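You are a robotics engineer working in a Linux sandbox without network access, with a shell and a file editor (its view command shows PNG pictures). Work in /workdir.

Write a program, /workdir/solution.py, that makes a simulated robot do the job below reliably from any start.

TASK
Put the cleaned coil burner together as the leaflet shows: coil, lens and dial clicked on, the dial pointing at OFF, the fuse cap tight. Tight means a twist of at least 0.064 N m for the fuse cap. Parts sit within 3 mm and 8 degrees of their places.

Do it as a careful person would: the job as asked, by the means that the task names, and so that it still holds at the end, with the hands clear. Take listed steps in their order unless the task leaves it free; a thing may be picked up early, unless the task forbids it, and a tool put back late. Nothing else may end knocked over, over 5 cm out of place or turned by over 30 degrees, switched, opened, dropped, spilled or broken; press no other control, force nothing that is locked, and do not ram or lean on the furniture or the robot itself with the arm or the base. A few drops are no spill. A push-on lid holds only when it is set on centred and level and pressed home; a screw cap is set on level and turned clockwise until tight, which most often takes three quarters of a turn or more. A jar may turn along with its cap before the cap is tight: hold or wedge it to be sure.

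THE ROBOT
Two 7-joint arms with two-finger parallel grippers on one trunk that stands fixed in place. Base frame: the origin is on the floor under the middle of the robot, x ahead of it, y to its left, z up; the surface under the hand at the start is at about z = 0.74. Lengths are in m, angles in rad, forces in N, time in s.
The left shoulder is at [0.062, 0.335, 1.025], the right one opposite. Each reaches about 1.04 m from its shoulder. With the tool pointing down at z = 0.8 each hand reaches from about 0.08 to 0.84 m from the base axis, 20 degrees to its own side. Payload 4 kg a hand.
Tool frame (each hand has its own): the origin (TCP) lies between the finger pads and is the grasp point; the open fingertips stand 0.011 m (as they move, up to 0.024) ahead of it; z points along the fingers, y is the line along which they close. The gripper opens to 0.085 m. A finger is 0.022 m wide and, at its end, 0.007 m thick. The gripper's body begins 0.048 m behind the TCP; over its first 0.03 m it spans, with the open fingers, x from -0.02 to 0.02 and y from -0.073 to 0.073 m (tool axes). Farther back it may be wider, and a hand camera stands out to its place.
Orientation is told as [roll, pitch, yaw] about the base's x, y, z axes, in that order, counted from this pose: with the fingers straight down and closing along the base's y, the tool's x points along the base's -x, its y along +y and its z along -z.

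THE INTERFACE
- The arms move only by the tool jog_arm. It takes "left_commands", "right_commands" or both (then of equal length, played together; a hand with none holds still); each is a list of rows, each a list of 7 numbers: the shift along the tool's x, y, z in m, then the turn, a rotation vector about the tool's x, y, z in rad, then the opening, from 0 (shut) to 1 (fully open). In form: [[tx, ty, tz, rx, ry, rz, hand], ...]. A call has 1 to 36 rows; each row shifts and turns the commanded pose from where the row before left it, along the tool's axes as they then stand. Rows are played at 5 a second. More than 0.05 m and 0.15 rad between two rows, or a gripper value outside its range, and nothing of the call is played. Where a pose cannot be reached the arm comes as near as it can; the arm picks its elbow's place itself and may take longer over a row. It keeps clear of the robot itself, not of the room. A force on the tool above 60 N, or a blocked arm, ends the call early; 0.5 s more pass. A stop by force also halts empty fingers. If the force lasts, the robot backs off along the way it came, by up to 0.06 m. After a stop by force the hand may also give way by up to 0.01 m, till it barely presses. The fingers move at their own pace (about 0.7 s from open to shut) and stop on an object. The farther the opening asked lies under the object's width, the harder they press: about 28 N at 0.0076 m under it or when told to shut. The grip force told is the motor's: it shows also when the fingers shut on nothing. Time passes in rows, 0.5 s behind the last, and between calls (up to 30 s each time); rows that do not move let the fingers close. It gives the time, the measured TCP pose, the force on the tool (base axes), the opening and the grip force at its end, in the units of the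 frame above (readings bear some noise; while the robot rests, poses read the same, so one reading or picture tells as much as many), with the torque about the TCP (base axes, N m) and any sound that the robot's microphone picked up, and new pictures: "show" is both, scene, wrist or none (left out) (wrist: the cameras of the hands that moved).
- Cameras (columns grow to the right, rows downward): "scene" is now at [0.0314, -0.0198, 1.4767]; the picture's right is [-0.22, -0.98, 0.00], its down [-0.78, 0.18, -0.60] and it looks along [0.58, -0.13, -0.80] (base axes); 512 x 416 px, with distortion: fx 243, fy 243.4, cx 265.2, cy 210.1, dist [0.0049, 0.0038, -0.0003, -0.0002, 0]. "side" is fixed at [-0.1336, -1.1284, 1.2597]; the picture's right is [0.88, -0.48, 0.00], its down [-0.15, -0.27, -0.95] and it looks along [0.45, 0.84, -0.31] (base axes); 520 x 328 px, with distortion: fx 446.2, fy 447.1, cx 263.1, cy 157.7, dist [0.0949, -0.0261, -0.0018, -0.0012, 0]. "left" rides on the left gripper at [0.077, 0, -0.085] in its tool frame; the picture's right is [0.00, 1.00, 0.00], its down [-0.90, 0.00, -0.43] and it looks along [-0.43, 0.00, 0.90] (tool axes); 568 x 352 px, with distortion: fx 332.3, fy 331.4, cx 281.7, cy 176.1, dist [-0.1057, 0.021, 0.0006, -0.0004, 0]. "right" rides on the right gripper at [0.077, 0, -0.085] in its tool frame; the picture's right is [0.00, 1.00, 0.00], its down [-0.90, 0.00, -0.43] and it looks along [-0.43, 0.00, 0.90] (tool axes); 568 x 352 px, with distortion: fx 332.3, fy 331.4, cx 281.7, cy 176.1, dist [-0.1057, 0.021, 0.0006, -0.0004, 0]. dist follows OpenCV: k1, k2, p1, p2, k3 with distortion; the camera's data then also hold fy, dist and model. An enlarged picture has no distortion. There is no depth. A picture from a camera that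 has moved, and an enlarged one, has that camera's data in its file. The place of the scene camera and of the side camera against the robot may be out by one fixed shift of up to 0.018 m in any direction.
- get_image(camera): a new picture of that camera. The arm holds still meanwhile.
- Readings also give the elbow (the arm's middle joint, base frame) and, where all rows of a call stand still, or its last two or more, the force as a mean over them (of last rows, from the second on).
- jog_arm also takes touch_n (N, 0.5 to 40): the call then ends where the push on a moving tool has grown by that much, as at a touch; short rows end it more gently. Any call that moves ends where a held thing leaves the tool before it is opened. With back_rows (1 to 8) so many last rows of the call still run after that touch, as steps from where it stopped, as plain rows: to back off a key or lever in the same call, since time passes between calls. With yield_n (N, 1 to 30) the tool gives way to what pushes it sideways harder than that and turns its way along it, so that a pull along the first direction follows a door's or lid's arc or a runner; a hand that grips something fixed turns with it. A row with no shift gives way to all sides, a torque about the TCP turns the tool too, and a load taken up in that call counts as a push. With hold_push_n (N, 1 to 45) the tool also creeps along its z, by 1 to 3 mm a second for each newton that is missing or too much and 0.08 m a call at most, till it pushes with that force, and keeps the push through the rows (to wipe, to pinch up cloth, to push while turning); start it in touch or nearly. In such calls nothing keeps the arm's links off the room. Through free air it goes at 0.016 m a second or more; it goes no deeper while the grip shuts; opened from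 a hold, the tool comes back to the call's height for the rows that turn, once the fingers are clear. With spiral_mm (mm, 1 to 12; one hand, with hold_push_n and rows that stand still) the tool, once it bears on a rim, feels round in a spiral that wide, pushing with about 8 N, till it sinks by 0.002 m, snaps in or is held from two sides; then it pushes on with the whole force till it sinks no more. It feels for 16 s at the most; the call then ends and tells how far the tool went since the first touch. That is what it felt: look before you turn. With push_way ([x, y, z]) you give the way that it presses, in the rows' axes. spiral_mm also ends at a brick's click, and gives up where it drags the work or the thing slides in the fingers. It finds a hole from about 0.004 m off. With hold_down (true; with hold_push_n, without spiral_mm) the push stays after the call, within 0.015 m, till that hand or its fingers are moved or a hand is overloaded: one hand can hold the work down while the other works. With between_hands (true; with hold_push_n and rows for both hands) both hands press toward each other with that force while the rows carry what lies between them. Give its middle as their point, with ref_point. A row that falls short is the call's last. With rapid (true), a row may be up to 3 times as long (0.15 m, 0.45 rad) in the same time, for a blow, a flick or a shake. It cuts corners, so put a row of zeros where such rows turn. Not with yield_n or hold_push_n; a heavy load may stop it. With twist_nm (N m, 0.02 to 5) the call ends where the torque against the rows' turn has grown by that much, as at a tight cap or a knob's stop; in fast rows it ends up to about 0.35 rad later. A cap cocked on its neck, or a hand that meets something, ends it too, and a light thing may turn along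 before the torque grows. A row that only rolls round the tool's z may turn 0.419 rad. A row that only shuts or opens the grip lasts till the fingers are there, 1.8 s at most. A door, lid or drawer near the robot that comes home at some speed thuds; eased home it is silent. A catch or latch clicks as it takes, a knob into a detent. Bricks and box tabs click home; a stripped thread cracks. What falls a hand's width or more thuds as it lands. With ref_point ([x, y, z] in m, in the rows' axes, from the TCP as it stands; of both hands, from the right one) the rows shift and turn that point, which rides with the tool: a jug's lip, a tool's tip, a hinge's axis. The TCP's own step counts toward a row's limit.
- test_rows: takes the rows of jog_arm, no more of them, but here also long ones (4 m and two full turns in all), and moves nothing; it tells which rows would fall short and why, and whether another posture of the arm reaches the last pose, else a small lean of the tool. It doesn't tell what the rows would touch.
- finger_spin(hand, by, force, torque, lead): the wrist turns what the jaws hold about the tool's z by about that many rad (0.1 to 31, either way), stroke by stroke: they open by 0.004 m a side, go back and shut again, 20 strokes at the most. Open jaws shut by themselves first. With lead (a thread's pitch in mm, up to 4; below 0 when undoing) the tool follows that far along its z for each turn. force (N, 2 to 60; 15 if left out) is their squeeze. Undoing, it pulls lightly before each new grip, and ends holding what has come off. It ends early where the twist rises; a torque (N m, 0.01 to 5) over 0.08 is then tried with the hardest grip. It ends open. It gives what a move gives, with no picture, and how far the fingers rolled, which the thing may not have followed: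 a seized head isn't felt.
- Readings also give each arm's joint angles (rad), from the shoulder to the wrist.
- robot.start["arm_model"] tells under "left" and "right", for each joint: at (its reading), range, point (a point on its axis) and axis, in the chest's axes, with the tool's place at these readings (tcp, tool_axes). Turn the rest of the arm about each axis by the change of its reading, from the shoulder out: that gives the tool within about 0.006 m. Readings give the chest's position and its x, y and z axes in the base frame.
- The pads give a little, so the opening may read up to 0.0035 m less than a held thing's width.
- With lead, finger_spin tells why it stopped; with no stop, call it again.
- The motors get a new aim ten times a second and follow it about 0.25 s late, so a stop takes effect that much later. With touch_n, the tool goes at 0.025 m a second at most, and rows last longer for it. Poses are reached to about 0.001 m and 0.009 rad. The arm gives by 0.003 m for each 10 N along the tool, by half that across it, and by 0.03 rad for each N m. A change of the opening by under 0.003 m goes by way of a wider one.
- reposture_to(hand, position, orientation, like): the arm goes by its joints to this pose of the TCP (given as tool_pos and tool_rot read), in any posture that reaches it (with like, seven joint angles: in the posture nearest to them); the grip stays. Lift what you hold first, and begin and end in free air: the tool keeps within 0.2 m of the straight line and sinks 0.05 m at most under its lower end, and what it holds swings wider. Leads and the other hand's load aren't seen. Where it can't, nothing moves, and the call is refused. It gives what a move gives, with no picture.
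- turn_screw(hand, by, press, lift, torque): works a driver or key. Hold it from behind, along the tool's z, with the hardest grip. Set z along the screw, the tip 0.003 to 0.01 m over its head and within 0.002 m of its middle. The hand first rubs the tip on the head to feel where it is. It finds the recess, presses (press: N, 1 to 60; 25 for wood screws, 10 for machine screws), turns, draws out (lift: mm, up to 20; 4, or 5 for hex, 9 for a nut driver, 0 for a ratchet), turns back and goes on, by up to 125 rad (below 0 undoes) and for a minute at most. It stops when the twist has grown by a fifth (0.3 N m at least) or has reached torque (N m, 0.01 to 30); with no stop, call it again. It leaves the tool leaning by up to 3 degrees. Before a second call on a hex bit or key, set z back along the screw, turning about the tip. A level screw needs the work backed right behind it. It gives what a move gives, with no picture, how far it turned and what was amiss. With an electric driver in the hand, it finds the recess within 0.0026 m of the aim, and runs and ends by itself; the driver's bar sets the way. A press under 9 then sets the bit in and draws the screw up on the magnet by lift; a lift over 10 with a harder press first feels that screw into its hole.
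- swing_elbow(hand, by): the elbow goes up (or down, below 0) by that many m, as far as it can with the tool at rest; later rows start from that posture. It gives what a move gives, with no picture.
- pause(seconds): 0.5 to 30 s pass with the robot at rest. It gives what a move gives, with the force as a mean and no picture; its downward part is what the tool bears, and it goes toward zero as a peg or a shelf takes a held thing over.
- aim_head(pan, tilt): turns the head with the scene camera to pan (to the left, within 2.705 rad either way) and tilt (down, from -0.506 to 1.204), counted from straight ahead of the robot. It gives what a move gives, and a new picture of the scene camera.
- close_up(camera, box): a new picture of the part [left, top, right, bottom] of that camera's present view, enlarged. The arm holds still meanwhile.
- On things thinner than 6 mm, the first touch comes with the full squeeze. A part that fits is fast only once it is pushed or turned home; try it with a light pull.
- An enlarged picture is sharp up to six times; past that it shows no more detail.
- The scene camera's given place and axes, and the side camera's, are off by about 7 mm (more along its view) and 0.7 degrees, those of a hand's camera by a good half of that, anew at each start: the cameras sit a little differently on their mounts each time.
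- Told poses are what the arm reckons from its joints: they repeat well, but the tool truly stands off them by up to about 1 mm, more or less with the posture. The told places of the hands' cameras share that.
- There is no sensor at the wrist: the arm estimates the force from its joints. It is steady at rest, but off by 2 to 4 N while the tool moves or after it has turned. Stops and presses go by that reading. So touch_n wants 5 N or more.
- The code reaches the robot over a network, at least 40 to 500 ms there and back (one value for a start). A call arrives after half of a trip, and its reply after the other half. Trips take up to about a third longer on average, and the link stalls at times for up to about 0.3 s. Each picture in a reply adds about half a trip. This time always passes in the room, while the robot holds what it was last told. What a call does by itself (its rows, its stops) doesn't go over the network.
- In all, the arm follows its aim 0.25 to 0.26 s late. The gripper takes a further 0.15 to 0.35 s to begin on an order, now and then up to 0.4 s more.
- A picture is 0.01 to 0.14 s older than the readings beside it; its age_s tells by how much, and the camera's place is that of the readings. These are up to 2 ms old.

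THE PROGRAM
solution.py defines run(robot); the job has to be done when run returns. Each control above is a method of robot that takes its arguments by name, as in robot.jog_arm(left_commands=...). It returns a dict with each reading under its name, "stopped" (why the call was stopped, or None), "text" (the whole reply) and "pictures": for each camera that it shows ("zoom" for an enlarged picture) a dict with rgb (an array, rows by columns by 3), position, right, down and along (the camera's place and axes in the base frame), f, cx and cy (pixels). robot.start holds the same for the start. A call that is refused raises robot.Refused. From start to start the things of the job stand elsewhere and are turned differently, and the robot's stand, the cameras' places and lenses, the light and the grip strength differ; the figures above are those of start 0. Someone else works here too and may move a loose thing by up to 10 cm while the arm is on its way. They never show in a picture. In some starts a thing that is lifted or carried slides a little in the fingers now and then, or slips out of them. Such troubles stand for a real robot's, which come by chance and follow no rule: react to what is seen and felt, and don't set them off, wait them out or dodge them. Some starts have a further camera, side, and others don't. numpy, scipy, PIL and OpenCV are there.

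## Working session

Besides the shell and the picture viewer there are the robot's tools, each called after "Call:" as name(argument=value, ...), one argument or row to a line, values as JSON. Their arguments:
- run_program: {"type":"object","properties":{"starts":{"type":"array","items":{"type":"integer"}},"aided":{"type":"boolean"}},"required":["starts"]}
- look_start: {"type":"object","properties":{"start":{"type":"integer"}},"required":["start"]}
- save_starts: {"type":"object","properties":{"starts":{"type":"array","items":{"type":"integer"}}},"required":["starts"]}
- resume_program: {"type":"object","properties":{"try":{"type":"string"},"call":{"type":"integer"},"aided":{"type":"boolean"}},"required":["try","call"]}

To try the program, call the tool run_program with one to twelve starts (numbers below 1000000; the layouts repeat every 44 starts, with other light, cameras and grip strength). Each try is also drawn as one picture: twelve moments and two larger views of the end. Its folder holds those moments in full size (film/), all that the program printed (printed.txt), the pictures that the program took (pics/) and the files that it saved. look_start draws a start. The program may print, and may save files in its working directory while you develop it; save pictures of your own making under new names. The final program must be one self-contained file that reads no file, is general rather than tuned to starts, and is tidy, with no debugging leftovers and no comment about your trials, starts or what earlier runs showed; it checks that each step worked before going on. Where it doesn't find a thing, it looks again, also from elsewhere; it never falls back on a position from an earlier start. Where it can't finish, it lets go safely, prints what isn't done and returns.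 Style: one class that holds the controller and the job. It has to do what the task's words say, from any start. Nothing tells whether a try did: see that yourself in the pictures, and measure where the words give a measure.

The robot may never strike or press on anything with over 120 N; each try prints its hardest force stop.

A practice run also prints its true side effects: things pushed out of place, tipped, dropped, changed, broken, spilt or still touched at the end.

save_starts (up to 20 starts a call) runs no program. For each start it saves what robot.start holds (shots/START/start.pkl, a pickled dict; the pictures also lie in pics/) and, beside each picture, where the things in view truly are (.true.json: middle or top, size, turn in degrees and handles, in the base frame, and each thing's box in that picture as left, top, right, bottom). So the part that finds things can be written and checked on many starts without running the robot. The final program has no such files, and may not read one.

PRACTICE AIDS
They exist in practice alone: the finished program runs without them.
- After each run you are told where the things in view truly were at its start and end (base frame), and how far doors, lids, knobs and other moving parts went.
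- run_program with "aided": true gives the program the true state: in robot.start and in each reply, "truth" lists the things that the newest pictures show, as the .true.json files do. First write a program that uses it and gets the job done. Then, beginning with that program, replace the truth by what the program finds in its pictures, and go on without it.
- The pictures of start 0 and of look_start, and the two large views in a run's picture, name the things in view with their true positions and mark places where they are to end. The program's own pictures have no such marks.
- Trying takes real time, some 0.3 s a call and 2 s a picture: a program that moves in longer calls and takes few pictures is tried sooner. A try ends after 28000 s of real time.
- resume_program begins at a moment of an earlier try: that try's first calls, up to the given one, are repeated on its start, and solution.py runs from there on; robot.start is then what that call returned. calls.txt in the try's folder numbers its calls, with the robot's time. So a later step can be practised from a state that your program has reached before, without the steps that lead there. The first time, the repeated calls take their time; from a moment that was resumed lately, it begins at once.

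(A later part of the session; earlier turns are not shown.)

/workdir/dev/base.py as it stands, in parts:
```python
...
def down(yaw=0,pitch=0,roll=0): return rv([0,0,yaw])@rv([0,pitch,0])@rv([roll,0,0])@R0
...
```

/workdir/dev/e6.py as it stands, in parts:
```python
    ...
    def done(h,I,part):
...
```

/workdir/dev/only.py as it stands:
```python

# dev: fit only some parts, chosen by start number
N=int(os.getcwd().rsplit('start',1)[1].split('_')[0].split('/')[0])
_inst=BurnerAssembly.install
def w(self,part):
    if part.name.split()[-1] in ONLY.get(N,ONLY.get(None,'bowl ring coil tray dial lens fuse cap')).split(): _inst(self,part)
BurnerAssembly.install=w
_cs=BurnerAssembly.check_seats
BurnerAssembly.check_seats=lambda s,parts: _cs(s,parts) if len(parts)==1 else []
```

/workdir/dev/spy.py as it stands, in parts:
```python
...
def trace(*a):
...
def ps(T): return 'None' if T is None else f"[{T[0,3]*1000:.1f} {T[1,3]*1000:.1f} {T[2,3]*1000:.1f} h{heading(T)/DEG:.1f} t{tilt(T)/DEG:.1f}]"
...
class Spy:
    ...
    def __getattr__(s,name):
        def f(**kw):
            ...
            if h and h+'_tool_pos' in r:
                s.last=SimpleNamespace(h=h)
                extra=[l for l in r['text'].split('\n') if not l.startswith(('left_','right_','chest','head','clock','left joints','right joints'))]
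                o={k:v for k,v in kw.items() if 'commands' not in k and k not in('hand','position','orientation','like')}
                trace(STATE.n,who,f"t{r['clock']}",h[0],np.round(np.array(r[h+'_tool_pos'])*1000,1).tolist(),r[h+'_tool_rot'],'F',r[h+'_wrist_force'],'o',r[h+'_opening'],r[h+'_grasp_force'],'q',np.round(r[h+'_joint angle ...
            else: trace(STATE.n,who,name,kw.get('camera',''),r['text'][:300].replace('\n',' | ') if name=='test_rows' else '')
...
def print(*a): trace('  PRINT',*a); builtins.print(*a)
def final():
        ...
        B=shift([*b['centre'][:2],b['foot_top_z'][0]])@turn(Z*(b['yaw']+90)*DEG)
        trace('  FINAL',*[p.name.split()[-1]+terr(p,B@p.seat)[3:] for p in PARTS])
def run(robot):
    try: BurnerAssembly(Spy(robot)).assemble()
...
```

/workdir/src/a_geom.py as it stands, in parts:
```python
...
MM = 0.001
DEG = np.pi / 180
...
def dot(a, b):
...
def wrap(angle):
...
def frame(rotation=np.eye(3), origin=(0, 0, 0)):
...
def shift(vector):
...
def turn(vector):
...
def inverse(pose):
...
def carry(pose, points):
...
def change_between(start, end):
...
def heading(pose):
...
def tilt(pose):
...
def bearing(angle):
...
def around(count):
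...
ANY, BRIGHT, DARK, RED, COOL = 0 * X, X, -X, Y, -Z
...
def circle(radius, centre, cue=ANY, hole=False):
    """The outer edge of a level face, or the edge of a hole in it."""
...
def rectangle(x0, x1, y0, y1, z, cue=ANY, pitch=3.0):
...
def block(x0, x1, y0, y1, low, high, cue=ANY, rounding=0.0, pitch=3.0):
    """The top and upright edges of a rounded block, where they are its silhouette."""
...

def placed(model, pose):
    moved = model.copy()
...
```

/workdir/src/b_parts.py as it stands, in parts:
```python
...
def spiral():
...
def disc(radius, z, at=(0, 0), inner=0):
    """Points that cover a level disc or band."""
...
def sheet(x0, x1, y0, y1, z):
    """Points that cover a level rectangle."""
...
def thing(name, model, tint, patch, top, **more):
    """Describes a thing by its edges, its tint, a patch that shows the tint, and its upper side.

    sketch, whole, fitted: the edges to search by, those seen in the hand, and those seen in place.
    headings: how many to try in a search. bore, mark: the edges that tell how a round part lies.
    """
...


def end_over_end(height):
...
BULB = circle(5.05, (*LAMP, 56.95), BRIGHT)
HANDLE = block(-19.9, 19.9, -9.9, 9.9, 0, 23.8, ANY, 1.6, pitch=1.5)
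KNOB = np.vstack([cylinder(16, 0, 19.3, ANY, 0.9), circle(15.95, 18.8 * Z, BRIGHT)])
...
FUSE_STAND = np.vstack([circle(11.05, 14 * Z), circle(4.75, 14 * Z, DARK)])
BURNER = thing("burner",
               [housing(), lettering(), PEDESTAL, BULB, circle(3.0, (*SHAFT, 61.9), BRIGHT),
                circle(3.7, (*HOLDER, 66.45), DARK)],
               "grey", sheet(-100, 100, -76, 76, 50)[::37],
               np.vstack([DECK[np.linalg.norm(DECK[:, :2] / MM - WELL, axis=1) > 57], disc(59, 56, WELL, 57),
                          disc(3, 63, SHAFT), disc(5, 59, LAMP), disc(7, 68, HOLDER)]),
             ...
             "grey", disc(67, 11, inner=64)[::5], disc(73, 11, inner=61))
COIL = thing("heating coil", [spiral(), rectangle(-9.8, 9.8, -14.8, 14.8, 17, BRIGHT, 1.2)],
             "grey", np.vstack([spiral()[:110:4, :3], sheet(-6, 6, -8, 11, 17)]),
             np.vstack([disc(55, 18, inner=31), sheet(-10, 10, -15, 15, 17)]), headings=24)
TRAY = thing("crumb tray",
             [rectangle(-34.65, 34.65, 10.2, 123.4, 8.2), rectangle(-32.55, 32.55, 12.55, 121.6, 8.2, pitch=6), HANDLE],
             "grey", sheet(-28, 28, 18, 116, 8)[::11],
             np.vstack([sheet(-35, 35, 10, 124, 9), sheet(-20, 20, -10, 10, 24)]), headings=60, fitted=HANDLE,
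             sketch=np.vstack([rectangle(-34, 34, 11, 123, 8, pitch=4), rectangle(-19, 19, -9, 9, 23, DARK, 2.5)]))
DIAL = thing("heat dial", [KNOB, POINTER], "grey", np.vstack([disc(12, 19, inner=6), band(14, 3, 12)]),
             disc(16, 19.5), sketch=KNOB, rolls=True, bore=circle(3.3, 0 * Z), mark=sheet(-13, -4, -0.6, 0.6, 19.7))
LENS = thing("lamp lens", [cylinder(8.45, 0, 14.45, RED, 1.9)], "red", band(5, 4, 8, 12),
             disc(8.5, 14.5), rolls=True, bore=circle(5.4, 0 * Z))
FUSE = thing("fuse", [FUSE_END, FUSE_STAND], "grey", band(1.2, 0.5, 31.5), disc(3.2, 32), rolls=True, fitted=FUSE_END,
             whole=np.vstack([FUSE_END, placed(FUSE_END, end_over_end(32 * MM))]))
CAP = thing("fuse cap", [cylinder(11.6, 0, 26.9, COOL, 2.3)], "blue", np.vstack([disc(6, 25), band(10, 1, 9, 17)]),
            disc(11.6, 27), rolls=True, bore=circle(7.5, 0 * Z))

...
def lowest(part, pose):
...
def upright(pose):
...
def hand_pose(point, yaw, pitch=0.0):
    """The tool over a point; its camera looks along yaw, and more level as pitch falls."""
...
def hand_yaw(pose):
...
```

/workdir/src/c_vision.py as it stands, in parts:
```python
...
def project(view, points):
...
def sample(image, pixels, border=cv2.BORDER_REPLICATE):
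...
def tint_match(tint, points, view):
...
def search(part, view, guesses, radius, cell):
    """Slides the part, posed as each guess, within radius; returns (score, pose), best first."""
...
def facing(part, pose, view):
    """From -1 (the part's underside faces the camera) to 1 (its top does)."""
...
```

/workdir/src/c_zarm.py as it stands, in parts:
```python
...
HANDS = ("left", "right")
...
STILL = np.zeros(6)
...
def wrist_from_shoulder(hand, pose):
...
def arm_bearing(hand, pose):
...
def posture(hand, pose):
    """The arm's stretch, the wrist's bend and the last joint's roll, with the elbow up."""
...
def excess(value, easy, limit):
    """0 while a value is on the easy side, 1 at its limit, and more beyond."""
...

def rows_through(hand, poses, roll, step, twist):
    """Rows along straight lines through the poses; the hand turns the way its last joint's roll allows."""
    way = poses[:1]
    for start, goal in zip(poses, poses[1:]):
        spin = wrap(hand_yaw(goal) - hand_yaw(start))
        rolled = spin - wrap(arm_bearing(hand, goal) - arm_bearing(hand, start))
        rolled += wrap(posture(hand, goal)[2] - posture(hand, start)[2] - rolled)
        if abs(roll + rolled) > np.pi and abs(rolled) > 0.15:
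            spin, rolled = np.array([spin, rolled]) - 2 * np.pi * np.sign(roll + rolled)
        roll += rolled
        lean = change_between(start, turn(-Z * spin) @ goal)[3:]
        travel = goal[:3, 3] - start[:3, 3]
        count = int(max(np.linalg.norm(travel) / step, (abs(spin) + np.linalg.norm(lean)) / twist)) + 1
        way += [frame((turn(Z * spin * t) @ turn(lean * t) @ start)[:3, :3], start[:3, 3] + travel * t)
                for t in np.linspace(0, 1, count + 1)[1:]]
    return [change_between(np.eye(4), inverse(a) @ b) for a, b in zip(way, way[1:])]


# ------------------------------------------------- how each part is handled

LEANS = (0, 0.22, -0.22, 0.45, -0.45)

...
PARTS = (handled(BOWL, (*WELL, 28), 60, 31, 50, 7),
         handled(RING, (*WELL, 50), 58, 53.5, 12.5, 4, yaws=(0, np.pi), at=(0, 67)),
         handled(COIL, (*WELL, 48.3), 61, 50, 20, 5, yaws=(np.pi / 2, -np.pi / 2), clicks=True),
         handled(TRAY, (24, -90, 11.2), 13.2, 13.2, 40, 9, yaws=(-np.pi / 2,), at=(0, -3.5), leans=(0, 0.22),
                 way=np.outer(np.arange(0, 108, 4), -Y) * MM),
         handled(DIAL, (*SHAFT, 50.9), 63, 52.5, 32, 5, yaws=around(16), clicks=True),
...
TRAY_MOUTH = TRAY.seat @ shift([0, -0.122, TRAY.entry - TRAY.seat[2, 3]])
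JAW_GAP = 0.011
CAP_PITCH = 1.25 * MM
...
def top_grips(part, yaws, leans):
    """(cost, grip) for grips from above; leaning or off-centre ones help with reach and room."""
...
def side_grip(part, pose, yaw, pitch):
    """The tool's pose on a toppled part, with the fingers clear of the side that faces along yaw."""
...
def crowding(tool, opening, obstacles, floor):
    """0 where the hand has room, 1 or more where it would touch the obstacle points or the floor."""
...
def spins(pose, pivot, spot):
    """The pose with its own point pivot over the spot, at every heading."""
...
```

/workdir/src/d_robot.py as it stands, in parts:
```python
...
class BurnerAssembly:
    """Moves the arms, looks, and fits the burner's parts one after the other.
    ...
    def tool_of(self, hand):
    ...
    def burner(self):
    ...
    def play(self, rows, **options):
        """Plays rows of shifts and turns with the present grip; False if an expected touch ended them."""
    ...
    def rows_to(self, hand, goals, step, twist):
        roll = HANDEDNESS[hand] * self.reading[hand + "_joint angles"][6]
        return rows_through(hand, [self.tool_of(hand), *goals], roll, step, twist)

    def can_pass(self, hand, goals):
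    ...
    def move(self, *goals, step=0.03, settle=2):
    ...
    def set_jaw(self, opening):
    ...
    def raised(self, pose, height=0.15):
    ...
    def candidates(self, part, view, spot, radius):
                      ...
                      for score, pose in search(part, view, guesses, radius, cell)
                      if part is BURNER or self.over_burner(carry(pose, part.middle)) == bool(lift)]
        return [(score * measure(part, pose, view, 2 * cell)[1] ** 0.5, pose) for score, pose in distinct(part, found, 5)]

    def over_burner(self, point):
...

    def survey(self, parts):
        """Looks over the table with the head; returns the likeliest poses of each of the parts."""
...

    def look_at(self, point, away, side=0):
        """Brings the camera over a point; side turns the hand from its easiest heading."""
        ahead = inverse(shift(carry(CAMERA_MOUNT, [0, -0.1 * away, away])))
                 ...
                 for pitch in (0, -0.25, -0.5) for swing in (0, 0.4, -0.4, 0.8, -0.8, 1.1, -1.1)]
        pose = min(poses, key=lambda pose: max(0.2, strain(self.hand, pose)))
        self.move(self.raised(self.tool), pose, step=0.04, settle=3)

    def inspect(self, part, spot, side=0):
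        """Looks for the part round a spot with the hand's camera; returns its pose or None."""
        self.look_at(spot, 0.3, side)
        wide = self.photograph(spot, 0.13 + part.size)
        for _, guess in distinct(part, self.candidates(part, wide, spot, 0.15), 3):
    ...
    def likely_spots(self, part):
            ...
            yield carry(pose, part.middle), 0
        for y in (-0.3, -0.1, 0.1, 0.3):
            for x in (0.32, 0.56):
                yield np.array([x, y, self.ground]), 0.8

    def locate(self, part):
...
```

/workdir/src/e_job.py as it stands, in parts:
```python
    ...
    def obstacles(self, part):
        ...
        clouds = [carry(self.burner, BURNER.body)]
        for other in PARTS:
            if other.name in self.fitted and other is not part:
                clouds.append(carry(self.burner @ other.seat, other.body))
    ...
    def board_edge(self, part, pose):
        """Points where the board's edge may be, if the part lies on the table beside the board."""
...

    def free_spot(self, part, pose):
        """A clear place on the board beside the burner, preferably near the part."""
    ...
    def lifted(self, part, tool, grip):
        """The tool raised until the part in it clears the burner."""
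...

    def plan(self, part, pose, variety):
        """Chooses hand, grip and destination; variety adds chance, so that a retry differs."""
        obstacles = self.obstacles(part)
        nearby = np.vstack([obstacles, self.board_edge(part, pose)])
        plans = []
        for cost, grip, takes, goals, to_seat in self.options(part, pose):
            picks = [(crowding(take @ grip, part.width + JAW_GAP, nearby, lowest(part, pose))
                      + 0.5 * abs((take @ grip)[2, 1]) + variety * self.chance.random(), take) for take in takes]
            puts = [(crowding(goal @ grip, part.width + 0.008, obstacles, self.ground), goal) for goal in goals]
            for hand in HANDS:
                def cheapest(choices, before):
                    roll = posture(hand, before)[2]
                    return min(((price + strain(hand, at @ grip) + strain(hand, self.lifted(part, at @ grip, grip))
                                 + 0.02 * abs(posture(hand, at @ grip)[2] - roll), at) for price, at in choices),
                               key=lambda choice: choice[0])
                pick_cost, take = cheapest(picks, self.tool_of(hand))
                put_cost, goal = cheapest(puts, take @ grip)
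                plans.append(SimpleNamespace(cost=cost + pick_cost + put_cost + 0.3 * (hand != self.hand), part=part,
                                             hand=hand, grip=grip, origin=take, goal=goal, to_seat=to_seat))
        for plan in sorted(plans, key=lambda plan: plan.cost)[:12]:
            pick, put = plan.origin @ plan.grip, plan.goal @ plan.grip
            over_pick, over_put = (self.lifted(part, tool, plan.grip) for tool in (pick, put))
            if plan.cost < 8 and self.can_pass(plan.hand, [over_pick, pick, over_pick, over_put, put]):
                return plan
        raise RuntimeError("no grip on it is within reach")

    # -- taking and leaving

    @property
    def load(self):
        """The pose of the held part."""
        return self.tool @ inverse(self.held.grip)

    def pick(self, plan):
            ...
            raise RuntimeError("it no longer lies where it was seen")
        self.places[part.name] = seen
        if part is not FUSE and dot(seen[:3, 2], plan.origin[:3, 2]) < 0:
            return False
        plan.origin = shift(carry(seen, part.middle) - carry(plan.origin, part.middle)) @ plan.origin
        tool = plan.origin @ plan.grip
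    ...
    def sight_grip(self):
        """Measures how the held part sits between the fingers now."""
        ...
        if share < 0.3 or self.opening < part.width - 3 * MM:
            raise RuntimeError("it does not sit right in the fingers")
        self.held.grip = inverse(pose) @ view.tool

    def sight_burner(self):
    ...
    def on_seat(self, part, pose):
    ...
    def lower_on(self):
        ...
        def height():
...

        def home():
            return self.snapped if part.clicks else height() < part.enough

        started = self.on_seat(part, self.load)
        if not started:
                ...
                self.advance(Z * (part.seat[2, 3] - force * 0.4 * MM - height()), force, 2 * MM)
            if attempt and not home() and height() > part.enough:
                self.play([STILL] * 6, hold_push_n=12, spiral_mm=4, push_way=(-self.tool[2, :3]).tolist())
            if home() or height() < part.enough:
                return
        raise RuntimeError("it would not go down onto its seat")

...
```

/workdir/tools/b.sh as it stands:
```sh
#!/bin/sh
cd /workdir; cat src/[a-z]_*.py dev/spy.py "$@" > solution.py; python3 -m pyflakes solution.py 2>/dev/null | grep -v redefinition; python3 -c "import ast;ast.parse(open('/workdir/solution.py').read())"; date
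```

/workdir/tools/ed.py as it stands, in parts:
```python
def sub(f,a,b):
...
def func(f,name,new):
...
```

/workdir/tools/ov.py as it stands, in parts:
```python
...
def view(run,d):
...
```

View /workdir/v/cap.png

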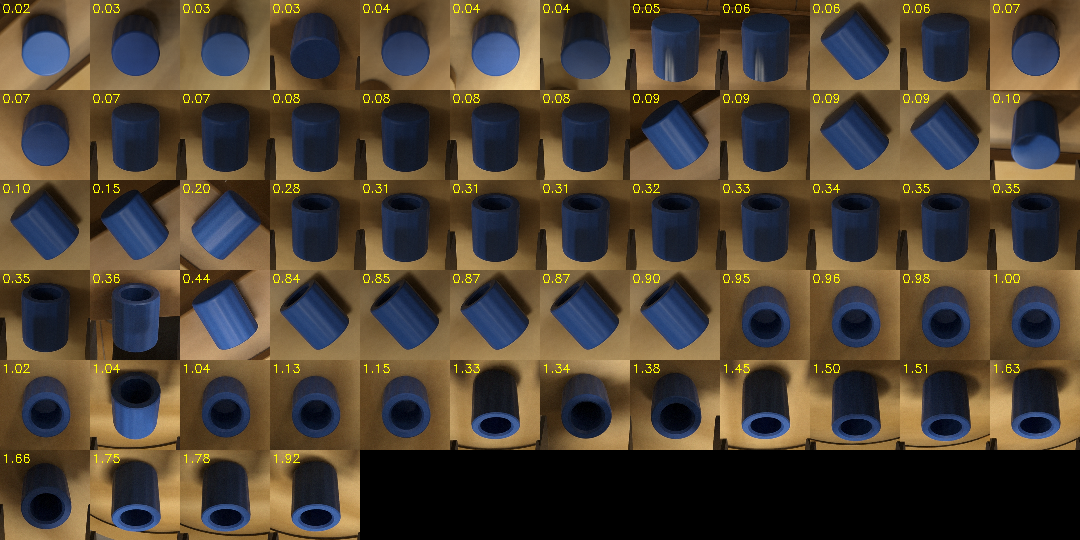

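```bash
cd /workdir && cp -r src src_bak_013 && cat > /tmp/e1.py <<'EOF'
exec(open('/workdir/tools/ed.py').read())
# --- coil: no cue in the hand / on the burner
sub('a','''def placed(model, pose):''','''def uncued(model):
    """The model for places where its background may be as dark or bright as itself."""
    plain = model.copy()
    plain[:, 12:15] = ANY
    return plain


def placed(model, pose):''')
sub('b','''HANDLE = block(''','''ELEMENT = np.vstack([spiral(), rectangle(-9.8, 9.8, -14.8, 14.8, 17, BRIGHT, 1.2)])
HANDLE = block(''')
sub('b','''COIL = thing("heating coil", [spiral(), rectangle(-9.8, 9.8, -14.8, 14.8, 17, BRIGHT, 1.2)],
             "grey", np.vstack([spiral()[:110:4, :3], sheet(-6, 6, -8, 11, 17)]),
             np.vstack([disc(55, 18, inner=31), sheet(-10, 10, -15, 15, 17)]), headings=24)''',
'''COIL = thing("heating coil", [ELEMENT], "grey", np.vstack([spiral()[:110:4, :3], sheet(-6, 6, -8, 11, 17)]),
             np.vstack([disc(55, 18, inner=31), sheet(-10, 10, -15, 15, 17)]), headings=24,
             whole=uncued(ELEMENT), fitted=uncued(ELEMENT))''')
sub('b','''    headings: how many to try in a search. bore, mark: the edges that tell how a round part lies.''',
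'''    headings: how many to try in a search. bore: radii within and beyond the hole in its underside.
    mark: points on its red pointer.''')
sub('b','''rolls=True, bore=circle(3.3, 0 * Z), mark''','''rolls=True, mark''')
sub('b','bore=circle(5.4, 0 * Z))','bore=(4.3, 6.5))')
sub('b','bore=circle(7.5, 0 * Z))','bore=(6.3, 9.2))')
sub('b','''CAP = thing(''','''STAND = thing("fuse stand", [FUSE_STAND], None, None, disc(11, 14))
CAP = thing(''')
func('c','orient','''
def shows_bore(part, pose, view):
    """Whether the end taken for the top is darker within the bore's radius than just beyond it."""
    rings = carry(pose, np.multiply.outer(part.bore, bearing(around(36))) * MM + Z * part.height)
    within, beyond = np.log(sample(view.tones[..., 0], project(view, rings)[0]) + 5)
    return np.percentile(beyond - within, 70) > (0.4 if upright(pose) else 0.19)


def orient(part, pose, view):
    """Finds which way a round part's mark points, and tells its ends apart if one of them is in view."""
    flip = end_over_end(part.height)
    if abs(facing(part, pose, view)) < 0.35:
        return pose
    pose = pose if facing(part, pose, view) > 0 else pose @ flip
    if part.mark is not None:
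        spun = [pose @ turn(Z * angle) for angle in around(120)]
        redness = [tint_match("red", carry(guess, part.mark), view) for guess in spun]
        return spun[np.argmax(redness)] if np.ptp(redness) > 0.25 else pose @ flip
    return pose @ flip if part.bore and shows_bore(part, pose, view) else pose
''')
# --- arms
func('z','strain','''
def straightened(pose):
    return hand_pose(pose[:3, 3], hand_yaw(pose))


def level_roll(hand, pose):
    """The last joint's roll once the tool is turned to point straight down."""
    return wrap(hand_yaw(pose) - arm_bearing(hand, straightened(pose)) - np.pi)


def strain(hand, pose):
    """0 for an easy pose, 1 or more near a limit. Only the right wrist has room to lie low, and not at the back."""
    stretch, bend, roll = posture(hand, pose)
    may_lean = hand == "right" and pose[0, 2] > -0.3 and abs(level_roll(hand, pose)) < 2
    return (excess(stretch, 0.69, 0.722) + excess(stretch, 0.3, 0.255) + excess(bend, 1.7, 2.0)
            + excess(abs(roll), 2.3, 2.9) + excess(wrist_from_shoulder(hand, pose)[0], 0.1, 0.03)
            + (0 if may_lean else excess(np.pi - tilt(pose), 0.55, 0.7)))
''')
func('z','rows_through','''
def rows_through(hand, poses, roll, step, twist):
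    """Rows along straight lines through the poses; the hand turns the way its last joint's roll allows."""
    stops, way = poses[:1], poses[:1]
    for start, goal in zip(poses, poses[1:]):
        if abs(wrap(hand_yaw(goal) - hand_yaw(start))) > 0.5:
            stops += [straightened(pose) for pose in (start, goal) if pose[2, 2] > -0.75]
        stops.append(goal)
    roll += wrap(level_roll(hand, poses[0]) - roll)
    for start, goal in zip(stops, stops[1:]):
        spin = wrap(hand_yaw(goal) - hand_yaw(start))
        roll += spin + wrap(level_roll(hand, goal) - level_roll(hand, start) - spin)
        if abs(roll) > np.pi and abs(spin) > 0.3:
            spin, roll = np.array([spin, roll]) - 2 * np.pi * np.sign(roll)
        lean = change_between(start, turn(-Z * spin) @ goal)[3:]
        travel = goal[:3, 3] - start[:3, 3]
        count = int(max(np.linalg.norm(travel) / step, (abs(spin) + np.linalg.norm(lean)) / twist)) + 1
        way += [frame((turn(Z * spin * t) @ turn(lean * t) @ start)[:3, :3], start[:3, 3] + travel * t)
                for t in np.linspace(0, 1, count + 1)[1:]]
    return [change_between(np.eye(4), inverse(a) @ b) for a, b in zip(way, way[1:])]
''')
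sub('z','''JAW_GAP = 0.011''','''LOWEST_LEAN = 1.09
JAW_GAP = 0.011''')
# --- planner
sub('e','''        for other in PARTS:
            if other.name in self.fitted and''','''        for other in PARTS + (STAND,):
            if other.name in self.fitted and''')
func('e','free_spot','''
    def laid_down(self, part, pose, obstacles):
        """(cost, pose) for the part, lying as it is posed, at every heading on clear places beside the burner."""
        def cost(spot):
            room = np.linalg.norm((obstacles - spot)[:, :2], axis=1).min() - part.size
            return np.linalg.norm(spot - self.places[part.name][:3, 3]) + excess(room, 0.04, 0.005)

        grounded = shift(Z * (self.ground - lowest(part, pose))) @ pose
        spots = [min(carry(self.burner, [(x + dx, side * y, 0) for dx in (-0.02, 0.02) for y in (0.17, 0.21)]), key=cost)
                 for x in (-0.12, 0.03) for side in (1, -1)]
        return [(price, goal) for price, spot in zip(map(cost, spots), spots)
                for goal in spins(grounded, part.middle, spot)]
''')
func('e','options','''
    def seats(self, part):
        if part is TRAY:
            return [(0, self.burner @ TRAY_MOUTH)]
        above = shift(Z * (part.enough + 3 * MM - part.seat[2, 3]))
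        return [(0, self.burner @ above @ part.seat @ twin) for twin in part.twins]

    def upright_moves(self, part, pose, obstacles):
        """(cost, grip, poses to take it as, costed poses to bring it to, whether those are on its seat)"""
        takes = [pose @ twin for twin in part.twins]
        for cost, grip in top_grips(part, part.yaws, part.leans):
            yield cost, grip, takes, self.seats(part), True
        if part is not FUSE and not self.on_seat(part, pose):
            squared = [(price, goal) for price, goal in self.laid_down(part, self.burner, obstacles)[::2]
                       if len(takes) > 1 or abs(heading(inverse(self.burner) @ goal)) < 0.1]
            for cost, grip in top_grips(part, {*part.yaws, -part.yaws[0]}, LEANS):
                yield cost + 1.4, grip, takes, squared, False

    def toppled_moves(self, part, pose, obstacles):
        """The same for a toppled part: tipping it towards its foot, or laying it where that can be done."""
        lying = tilt(pose) < 135 * DEG
        for take in (pose, pose @ end_over_end(part.height)) if part is FUSE else (pose,):
            foot = np.arctan2(-take[1, 2], -take[0, 2]) if lying else 0.0
            pitches = (-0.15,) if part is FUSE else (-0.48, -0.25, 0) if lying else (-0.48,)
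            for yaw, pitch in product((foot,) if lying else around(12), pitches):
                grip = inverse(take) @ side_grip(part, take, yaw, pitch)
                tipped = turn(bearing(yaw + np.pi / 2) * min(tilt(take), LOWEST_LEAN - pitch)) @ take
                goals = self.seats(part) if part is FUSE else self.laid_down(part, tipped, obstacles)
                yield 1.5 * (pitch - pitches[0]), grip, [take], goals, part is FUSE
            next_grip = inverse(take) @ side_grip(part, take, foot, pitches[0])
            goals = [(price + strain("right", goal @ next_grip)
                      + crowding(goal @ next_grip, part.width + 2 * JAW_GAP, obstacles, self.ground), goal)
                     for price, goal in self.laid_down(part, take, obstacles)]
            for yaw in foot + around(2 if lying else 8):
                yield 1.5, inverse(take) @ side_grip(part, take, yaw, 0), [take], goals, False
''')
func('e','plan','''
    def plan(self, part, pose, variety):
        """Chooses hand, grip and destination; variety adds chance, so that a retry differs."""
        obstacles = self.obstacles(part)
        nearby = np.vstack([obstacles, self.board_edge(part, pose)])
        moves = self.upright_moves if upright(pose) else self.toppled_moves
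        plans = []

        def ranked(choices, hand, grip, before):
            roll = level_roll(hand, before)
            return sorted(((price + strain(hand, at @ grip) + strain(hand, self.lifted(part, at @ grip, grip))
                            + 0.02 * abs(level_roll(hand, at @ grip) - roll), at) for price, at in choices),
                          key=lambda choice: choice[0])

        for cost, grip, takes, goals, to_seat in moves(part, pose, obstacles):
            if sum(plan.cost < cost for plan in plans) >= 12:
                continue
            picks = [(crowding(take @ grip, part.width + JAW_GAP, nearby, lowest(part, pose))
                      + 0.5 * abs((take @ grip)[2, 1]) + variety * self.chance.random(), take) for take in takes]
            puts = [(price + crowding(goal @ grip, part.width + 0.008, obstacles, self.ground), goal)
                    for price, goal in goals]
            for hand in HANDS:
                pick_cost, take = ranked(picks, hand, grip, self.tool_of(hand))[0]
                for put_cost, goal in ranked(puts, hand, grip, take @ grip)[:1 if upright(pose) else 6]:
                    plans.append(SimpleNamespace(cost=cost + pick_cost + put_cost + 0.3 * (hand != self.hand), part=part,
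                                                 hand=hand, grip=grip, origin=take, goal=goal, to_seat=to_seat))
        for plan in sorted(plans, key=lambda plan: plan.cost)[:30]:
            pick, put = plan.origin @ plan.grip, plan.goal @ plan.grip
            over_pick, over_put = (self.lifted(part, tool, plan.grip) for tool in (pick, put))
            if plan.cost < 8 and self.can_pass(plan.hand, [over_pick, pick, over_pick, over_put, put]):
                return plan
        raise RuntimeError("no grip on it is within reach")
''')
sub('e','''        self.places[part.name] = seen
        if part is not FUSE and dot(''','''        self.places[part.name] = seen
        if part is FUSE and upright(seen) and not self.over_burner(seen[:3, 3]):
            self.places[STAND.name] = seen
        if part is not FUSE and dot(''')
sub('e','''            raise RuntimeError("it does not sit right in the fingers")
        self.held.grip = inverse(pose) @ view.tool''','''            raise RuntimeError("it does not sit right in the fingers")
        if share > 0.45:
            self.held.grip = inverse(pose) @ view.tool''')
EOF
python3 /tmp/e1.py && tools/b.sh && grep -h "GRIP\|LOWERED\|SITS" runs/01[12]*/trace.txt | awk '{k=$1" "$3" "$4; if($1=="LOWERED")print}' | sort | head -50; grep -h "GRIP" runs/01[12]*/trace.txt | sed -E 's/.*GRIP [0-9]+ ([a-z ]+) [0-9.]+\/([0-9.]+).*/\1:\2/' | sort | awk -F: '{a[$1]=a[$1]" "$2} END{for(k in a)print k,a[k]}'
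```

```text
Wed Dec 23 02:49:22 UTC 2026
  LOWERED drip bowl [24.2 -1.1 27.9 h67.6 t0.1] snap False
  LOWERED drip bowl [24.5 -0.2 28.1 h67.3 t0.1] snap False
  LOWERED drip bowl [24.6 -0.6 28.4 h44.6 t0.1] snap False
  LOWERED drip bowl [25.0 -0.6 27.8 h67.5 t0.0] snap False
  LOWERED fuse [-75.2 -49.1 45.4 h67.5 t0.6] snap False
  LOWERED fuse [-76.5 -55.0 47.7 h-67.7 t0.1] snap False
  LOWERED fuse [-76.8 -54.5 48.2 h-89.7 t0.4] snap False
  LOWERED fuse [-76.9 -53.5 49.6 h-112.5 t0.7] snap False
  LOWERED fuse [-77.1 -54.0 49.6 h-90.0 t0.1] snap False
  LOWERED fuse cap [-77.1 -54.0 63.7 h-22.3 t0.1] snap False
  LOWERED fuse cap [-77.1 -54.3 63.3 h-112.2 t0.2] snap False
  LOWERED fuse cap [-77.3 -53.5 63.2 h44.8 t0.2] snap False
  LOWERED fuse cap [-77.3 -54.2 68.0 h-157.1 t0.2] snap False
  LOWERED fuse cap [-77.4 -54.8 67.5 h135.2 t0.7] snap False
  LOWERED fuse cap [-77.7 -55.0 68.5 h157.3 t1.0] snap False
  LOWERED heat dial [-76.4 0.0 51.0 h-0.0 t0.4] snap True
  LOWERED heat dial [-76.8 -0.3 50.9 h-0.1 t0.2] snap True
  LOWERED heat dial [-76.9 -0.1 51.6 h-0.1 t0.0] snap True
  LOWERED heat dial [-77.0 0.7 51.1 h-0.5 t0.6] snap True
  LOWERED heat dial [-77.2 -0.3 51.3 h-0.0 t0.7] snap True
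  LOWERED heat dial [-77.4 -0.4 51.2 h0.1 t0.5] snap True
  LOWERED heating coil [23.0 0.4 79.4 h0.4 t0.1] snap False
  LOWERED heating coil [23.6 -0.4 47.8 h-0.2 t0.3] snap True
  LOWERED heating coil [23.6 0.0 79.6 h0.3 t0.1] snap False
  LOWERED heating coil [23.7 0.0 79.9 h-0.1 t0.0] snap False
  LOWERED heating coil [23.7 0.3 48.2 h0.0 t0.2] snap True
  LOWERED heating coil [23.7 0.4 66.8 h-0.2 t0.2] snap False
  LOWERED heating coil [23.8 -0.2 80.3 h0.1 t0.1] snap False
  LOWERED heating coil [23.9 -0.2 48.3 h-0.1 t0.1] snap True
  LOWERED heating coil [24.0 0.4 48.2 h0.1 t0.1] snap True
  LOWERED heating coil [24.3 -0.9 48.8 h-0.2 t0.5] snap False
  LOWERED heating coil [24.4 0.2 79.0 h0.2 t0.2] snap False
  LOWERED heating coil [24.5 -0.1 80.0 h0.0 t0.3] snap False
  LOWERED heating coil [24.6 0.5 79.9 h0.0 t0.2] snap False
  LOWERED heating coil [39.1 -85.2 79.8 h16.7 t0.4] snap False
  LOWERED heating coil [48.5 -136.4 80.8 h28.8 t0.3] snap False
  LOWERED lamp lens [-76.2 54.1 49.3 h-22.8 t0.4] snap True
  LOWERED lamp lens [-76.7 54.3 49.7 h67.7 t0.6] snap True
  LOWERED lamp lens [-76.8 53.9 51.3 h-67.4 t0.1] snap True
  LOWERED lamp lens [-76.8 54.3 50.6 h67.8 t0.3] snap True
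  LOWERED trim ring [23.3 0.1 51.2 h-179.9 t0.3] snap False
  LOWERED trim ring [23.6 0.6 51.9 h67.3 t0.6] snap False
  LOWERED trim ring [24.1 0.0 51.3 h-135.1 t0.4] snap False
  LOWERED trim ring [24.4 -0.1 51.9 h-112.7 t0.4] snap False
crumb tray  0.66 0.76 0.76 0.76 0.77 0.80 0.80 0.81 0.81 0.82
lamp lens  0.61 0.63 0.63 0.64 0.65 0.68 0.69 0.73
fuse cap  0.73 0.73 0.75 0.75 0.75 0.76 0.77 0.79 0.79 0.80 0.80 0.80 0.80 0.81 0.82 0.82 0.82 0.82 0.83 0.84 0.84 0.84 0.85 0.85 0.87 0.87 0.88 0.88 0.90 0.91
heating coil  0.29 0.31 0.31 0.31 0.31 0.32 0.32 0.33 0.33 0.33 0.34 0.44 0.49 0.51 0.51 0.53 0.55 0.55 0.56 0.60
fuse  0.83 0.84 0.85 0.86 0.88 0.90 0.90 0.92 0.93 0.93 0.95 0.98
trim ring  0.80 0.82 0.82 0.83 0.83 0.84 0.87 0.88
heat dial  0.69 0.69 0.70 0.71 0.71 0.72 0.72 0.73 0.73 0.74 0.79 0.86
drip bowl  0.91 0.92 0.93 0.94 0.94 0.95 0.95 0.95
```

```bash
cd /workdir && grep -l "24.3 -0.9 48.8" runs/01[12]*/trace.txt; grep -B12 -A3 "24.3 -0.9 48.8" runs/012_start2/trace.txt | cut -c1-230; grep -l "75.2 -49.1 45.4" runs/01[12]*/trace.txt;  grep -h -B22 -A3 "75.2 -49.1 45.4" runs/01[12]*/trace.txt | grep -v close_up | sed 's/ q \[[^]]*\]//' | cut -c1-250
```

```text
runs/012_start2/trace.txt
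206 advance<lower_on<try_to_fit<in t424.3 r [476.7, -49.5, 837.6] [0.007, 0.019, 1.573] F [1.2, -0.4, 0.8] o 0.02 29.1 q [0.6, 1.6, -0.5, 1.0, -1.8] {'touch_n': 22} ["stopped in row 7 (right hand): TOUCH"]
      TRUTH heating coil [0.474, -0.05, 0.829] -90.0 1 [0.819, 0.839]
207 lower_on<try_to_fit<install t425.8 r [476.3, -48.8, 848.7] [0.007, 0.019, 1.571] F [2.4, 1.3, -1.1] o 0.02 29.1 q [0.6, 1.6, -0.5, 1.0, -1.8]  
208 photograph<picture_of<sight_bu close_up right 
  BURN 208 0.90 err(0.6 0.5 0.0 t0 h-0)
209 photograph<picture_of<sight_gr close_up right 
  GRIP 209 heating coil 0.32/0.44 [-4.8, -0.4, 5.2, -1.0, -53.1, 0.1] err(0.2 7.4 -9.1 t1 h-0)
      TRUTH heating coil [0.474, -0.054, 0.835] -90.0 3 [0.822, 0.848]
210 align<lower_on<try_to_fit<inst t428.4 r [476.4, -51.9, 854.7] [0.005, 0.065, 1.571] F [0.6, -0.1, -3.1] o 0.02 28.9 q [0.7, 1.6, -0.4, 1.0, -1.8]  
      TRUTH heating coil [0.474, -0.055, 0.818] -90.0 3 [0.805, 0.83]
211 advance<lower_on<try_to_fit<in t431.7 r [476.6, -52.6, 837.5] [0.005, 0.063, 1.571] F [-3.7, -0.7, 8.5] o 0.02 29.4 q [0.7, 1.6, -0.5, 1.0, -1.8] {'touch_n': 11} 
212 advance<lower_on<try_to_fit<in t433.6 r [476.9, -52.7, 837.4] [0.005, 0.06, 1.57] F [-6.1, -3.8, 25.4] o 0.02 28.8 q [0.6, 1.6, -0.5, 1.0, -1.8] {'touch_n': 22} 
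  LOWERED heating coil [24.3 -0.9 48.8 h-0.2 t0.5] snap False
      TRUTH heating coil [0.479, -0.055, 0.818] -90.0 0 [0.808, 0.827]
213 set_jaw<release<try_to_fit<ins t435.3 r [477.3, -52.4, 837.6] [0.005, 0.06, 1.57] F [1.0, 0.1, 0.0] o 0.0275 0.1 q [0.6, 1.6, -0.5, 1.0, -1.8]  
      TRUTH heating coil [0.483, -0.054, 0.816] -86.0 29 [0.778, 0.855]
runs/011_start3/trace.txt
      TRUTH fuse [0.424, -0.004, 0.842] -68.0 4 [0.826, 0.859]
237 advance<carry_to<lower_on<try_ t407.8 l [424.5, -3.8, 872.2] [-0.002, 0.075, 1.189] F [0.5, -1.2, -0.6] o 0.0065 42.3 {'touch_n': 11} 
238 lower_on<try_to_fit<install t409.4 l [424.5, -2.8, 872.1] [-0.004, 0.075, 1.189] F [0.9, -1.9, 0.1] o 0.0065 41.2  
  BURN 239 0.85 err(0.1 -0.6 -0.2 t0 h0)
  GRIP 240 fuse 0.93/0.93 [-0.2, -0.0, 0.2, -0.2, -0.8, -0.1] err(1.7 2.6 -4.1 t4)
      TRUTH fuse [0.423, -0.003, 0.834] -68.0 4 [0.818, 0.85]
241 advance<lower_on<try_to_fit<in t413.0 l [424.3, -2.5, 863.5] [-0.004, 0.075, 1.189] F [-1.6, 1.4, 0.3] o 0.0065 41.7 {'touch_n': 11} ["stopped in row 9 (left hand): TOUCH"]
242 advance<lower_on<try_to_fit<in t414.8 l [424.2, -2.5, 863.5] [-0.002, 0.075, 1.189] F [-0.4, -0.4, 1.4] o 0.0065 40.7 {'touch_n': 11} ["stopped in row 5 (left hand): TOUCH"]
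      TRUTH fuse [0.423, -0.004, 0.843] -69.0 3 [0.827, 0.859]
243 lower_on<try_to_fit<install t416.3 l [423.7, -3.9, 872.3] [0.002, 0.066, 1.18] F [0.6, 0.3, 0.9] o 0.0065 41.7  
  BURN 244 0.87 err(0.2 -0.5 -0.2 t0 h0)
  GRIP 245 fuse 0.89/0.92 [-0.2, -0.0, 0.2, 0.2, 0.5, 0.2] err(2.2 2.7 -5.0 t3)
246 align<lower_on<try_to_fit<inst t418.6 l [423.9, -3.0, 873.4] [-0.009, 0.073, 1.187] F [-0.7, 0.3, -1.4] o 0.0065 41.7  
      TRUTH fuse [0.424, -0.004, 0.834] -68.0 4 [0.818, 0.85]
247 advance<lower_on<try_to_fit<in t421.2 l [424.0, -2.7, 863.5] [-0.009, 0.073, 1.185] F [-0.5, 1.3, 0.5] o 0.006 41.7 {'touch_n': 11} ["stopped in row 9 (left hand): TOUCH"]
248 advance<lower_on<try_to_fit<in t422.9 l [424.0, -2.8, 863.5] [-0.009, 0.073, 1.185] F [0.4, 0.0, 0.6] o 0.006 41.6 {'touch_n': 11} ["stopped in row 5 (left hand): TOUCH"]
      TRUTH fuse [0.425, 0.001, 0.816] -68.0 4 [0.8, 0.832]
249 lower_on<try_to_fit<install t429.3 l [426.0, 1.2, 845.5] [0.002, 0.064, 1.187] F [0.3, 0.2, 1.1] o 0.0065 41.4 {'hold_push_n': 12, 'spiral_mm': 4, 'push_way': [-0.07293518110673816, 0.008975908971532647, 0.9972962911868581]} ['the left tool went 
  LOWERED fuse [-75.2 -49.1 45.4 h67.5 t0.6] snap False
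      TRUTH fuse [0.425, 0.0, 0.816] -68.0 0 [0.8, 0.832]
250 set_jaw<release<try_to_fit<ins t430.6 l [426.0, 1.2, 845.4] [0.002, 0.064, 1.187] F [0.6, -0.3, 1.0] o 0.0147 0.1  
251 release<try_to_fit<install t431.9 l [425.9, 1.6, 900.7] [0.0, 0.064, 1.187] F [-0.1, -1.6, 0.0] o 0.0147 0.1  
```

```bash
cd /workdir && cat > /tmp/e2.py <<'EOF'
exec(open('/workdir/tools/ed.py').read())
sub('e','''        def home():
            return self.snapped if part.clicks else height() < part.enough

''','')
sub('e','''            if attempt and not home() and height() > part.enough:
                self.play([STILL] * 6, hold_push_n=12, spiral_mm=4, push_way=(-self.tool[2, :3]).tolist())
            if home() or height() < part.enough:
                return
''','''            if attempt and not self.snapped and height() > part.enough:
                self.play([STILL] * 6, hold_push_n=12, spiral_mm=4, push_way=(-self.tool[2, :3]).tolist())
            if part.clicks and not self.snapped and height() < part.enough:
                self.sight_grip()
            if self.snapped or height() < part.enough:
                return
''')
sub('d','''                      if part is BURNER or self.over_burner(carry(pose, part.middle)) == bool(lift)]
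''','''                      if part is BURNER or self.is_near(carry(pose, part.middle), bool(lift))]
''')
sub('d','''    def survey(self, parts):''','''    def is_near(self, point, on_top):
        """Whether a point is on top of the burner or, if that isn't asked, in the work area round it."""
        ahead, aside, _ = carry(inverse(self.burner), point)
        return self.over_burner(point) == on_top and ahead < 0.21 and abs(aside) < 0.42

    def survey(self, parts):''')
sub('d','''        for y in (-0.3, -0.1, 0.1, 0.3):
            for x in (0.32, 0.56):
                yield np.array([x, y, self.ground]), 0.8
''','''        middle = self.burner[:3, 3] if BURNER.name in self.places else np.array([0.5, 0, self.ground])
        for aside, ahead in product((-0.28, -0.1, 0.1, 0.28), (-0.16, 0.05)):
            yield middle + [ahead, aside, 0], 0.8
''')
sub('d','''        pose = min(poses, key=lambda pose: max(0.2, strain(self.hand, pose)))
        self.move(self.raised(self.tool), pose, step=0.04, settle=3)
''','''        for pose in sorted(poses, key=lambda pose: max(0.2, strain(self.hand, pose))):
            if strain(self.hand, pose) < 0.2 or self.can_pass(self.hand, [self.raised(self.tool), pose]):
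                self.move(self.raised(self.tool), pose, step=0.04, settle=3)
                return True
        return False
''')
sub('d','''"""Brings the camera over a point; side turns the hand from its easiest heading."""''','''"""Brings the camera over a point if the arm can; side turns the hand from its easiest heading."""''')
sub('d','''        self.look_at(spot, 0.3, side)
''','''        if not self.look_at(spot, 0.3, side):
            return None
''')
sub('dev/spy.py',''''q',np.round(r[h+'_joint angles'],1)[2:].tolist(),''',''''q',np.round(r[h+'_joint angles'],1)[2:].tolist()+[round(r[h+'_elbow'][1],2)],''')
sub('dev/spy.py','''                s.last=SimpleNamespace(h=h)
''','''                s.last=SimpleNamespace(h=h); STATE.k=max(STATE.k,r['left_elbow'][1])
''')
sub('dev/spy.py','''for p in PARTS])
def run''','''for p in PARTS],f"elbow {STATE.k-b['centre'][1]:.2f}")
def run''')
EOF
python3 /tmp/e2.py
cat > dev/drop.py <<'EOF'

# dev: lose a part on purpose to practise recovery. DROP={start:{part:[(x,y,height,lean),...]}} in the burner's frame
_carry=BurnerAssembly.carry_to
def w(self,goal,height):
    todo=DROP.get(N,{}).get(self.held.part.name.split()[-1])
    if not todo: return _carry(self,goal,height)
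    x,y,h,lean=todo.pop(0); part,grip=self.held.part,self.held.grip
    spot=carry(self.burner,[x,y,0])
    yaw=hand_yaw(self.tool) if abs(lean)<.5 else -1.9
    tool=hand_pose(spot,yaw,lean); tool=shift((spot-carry(tool@inverse(grip),part.middle))*[1,1,0]+Z*(self.ground+h-lowest(part,tool@inverse(grip))))@tool
    self.move(self.lifted(part,self.tool,grip),self.lifted(part,tool,grip),tool,step=.02)
    self.set_jaw(self.opening+.012); self.play([STILL]*3)
    self.places[part.name]=self.load; self.held=None
    self.move(self.raised(self.tool)); trace('  DROPPED',part.name)
    raise RuntimeError('dropped on purpose')
BurnerAssembly.carry_to=w
_strain=strain
def strain(hand,pose): return _strain(hand,pose)+(2 if hand=='left' and N in RIGHT else 0)
EOF
cat > dev/cfg.py <<'EOF'
ONLY={14:'cap',16:'cap',2:'tray',5:'dial lens',7:'fuse',8:'tray'}
RIGHT={5,7}
DROP={5:{'dial':[(-.15,-.05,.012,1.3)],'lens':[(-.15,.03,.012,1.3)]},7:{'fuse':[(-.15,0,.03,.45)]}}
EOF
tools/b.sh dev/cfg.py dev/only.py dev/drop.py
cat > /tmp/t.py <<'EOF'
__name__='x'
exec(open('/workdir/tools/t2.py').read())
for n in (14,16,5,7):
    a=A(); a.places=layout(n); print(n,{k:np.round(carry(inverse(a.burner),v[:3,3]),3).tolist() for k,v in a.places.items() if BY[k].rolls},a.burner[:3,3])
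    if n<10: continue
    a.fitted=[p.name for p in PARTS[:-1]]; t=time.time(); r=a.plan(CAP,a.places[CAP.name],0); print(show(r),ps(inverse(a.burner)@r.goal),time.time()-t)
    a.fitted=[]; t=time.time(); r=a.plan(CAP,a.places[CAP.name],0); print(show(r),ps(inverse(a.burner)@r.goal),time.time()-t)
EOF
OMP_NUM_THREADS=1 python3 /tmp/t.py
```

```text
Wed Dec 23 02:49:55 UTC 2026
14 {'heat dial': [-0.169, 0.0, 0.0], 'lamp lens': [-0.203, 0.072, -0.0], 'fuse': [-0.171, -0.135, 0.0], 'fuse cap': [-0.233, -0.014, 0.001]} [0.5  0.05 0.75]
cap:r1.2!(-0.0,0.2)(3.1,1.1) [7.0 170.0 2.6 h180.0 t13.2] 2.2285983562469482
cap:r1.3!(-0.0,0.2)(3.1,1.1) [7.0 210.0 2.6 h180.0 t13.2] 2.0851118564605713
16 {'heat dial': [-0.239, 0.041, -0.01], 'lamp lens': [-0.067, 0.11, -0.0], 'fuse': [-0.171, -0.135, 0.0], 'fuse cap': [-0.24, -0.017, 0.001]} [ 0.45 -0.05  0.75]
cap:l1.7!(-0.0)(0.4) [-127.5 175.2 11.4 h22.5 t90.0] 1.8731555938720703
cap:l1.9!(-0.0)(0.4) [-87.5 175.2 11.4 h22.5 t90.0] 2.0634822845458984
5 {'heat dial': [-0.213, -0.028, 0.0], 'lamp lens': [-0.208, 0.063, -0.0], 'fuse': [-0.171, -0.135, 0.0], 'fuse cap': [-0.149, -0.102, -0.0]} [ 0.5  -0.1   0.75]
7 {'heat dial': [-0.15, 0.003, 0.0], 'lamp lens': [-0.178, 0.099, -0.0], 'fuse': [-0.171, -0.135, 0.0], 'fuse cap': [-0.185, -0.058, -0.0]} [0.6  0.05 0.75]
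```

```bash
cd /workdir && cat > dev/cfg.py <<'EOF'
ONLY={14:'bowl ring cap',16:'bowl ring cap',2:'bowl ring coil tray',5:'bowl ring dial lens',7:'fuse'}
RIGHT={5,7}
DROP={5:{'dial':[(-.16,-.01,.012,1.3)],'lens':[(-.16,.03,.012,1.3)]},7:{'fuse':[(-.135,-.075,.03,.45)]}}
EOF
sed -i "s/^def strain(hand,pose): return .*/def strain(hand,pose): return _strain(hand,pose)+(2 if hand=='left' and STATE.right else 0)\n_plan=BurnerAssembly.plan\ndef w(self,part,pose,variety):\n    STATE.right=bool(DROP.get(N,{}).get(part.name.split()[-1]))\n    try: return _plan(self,part,pose,variety)\n    finally: STATE.right=False\nBurnerAssembly.plan=w; STATE.right=False/" dev/drop.py; tools/b.sh dev/cfg.py dev/only.py dev/drop.py
```

```text
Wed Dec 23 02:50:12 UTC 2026
```

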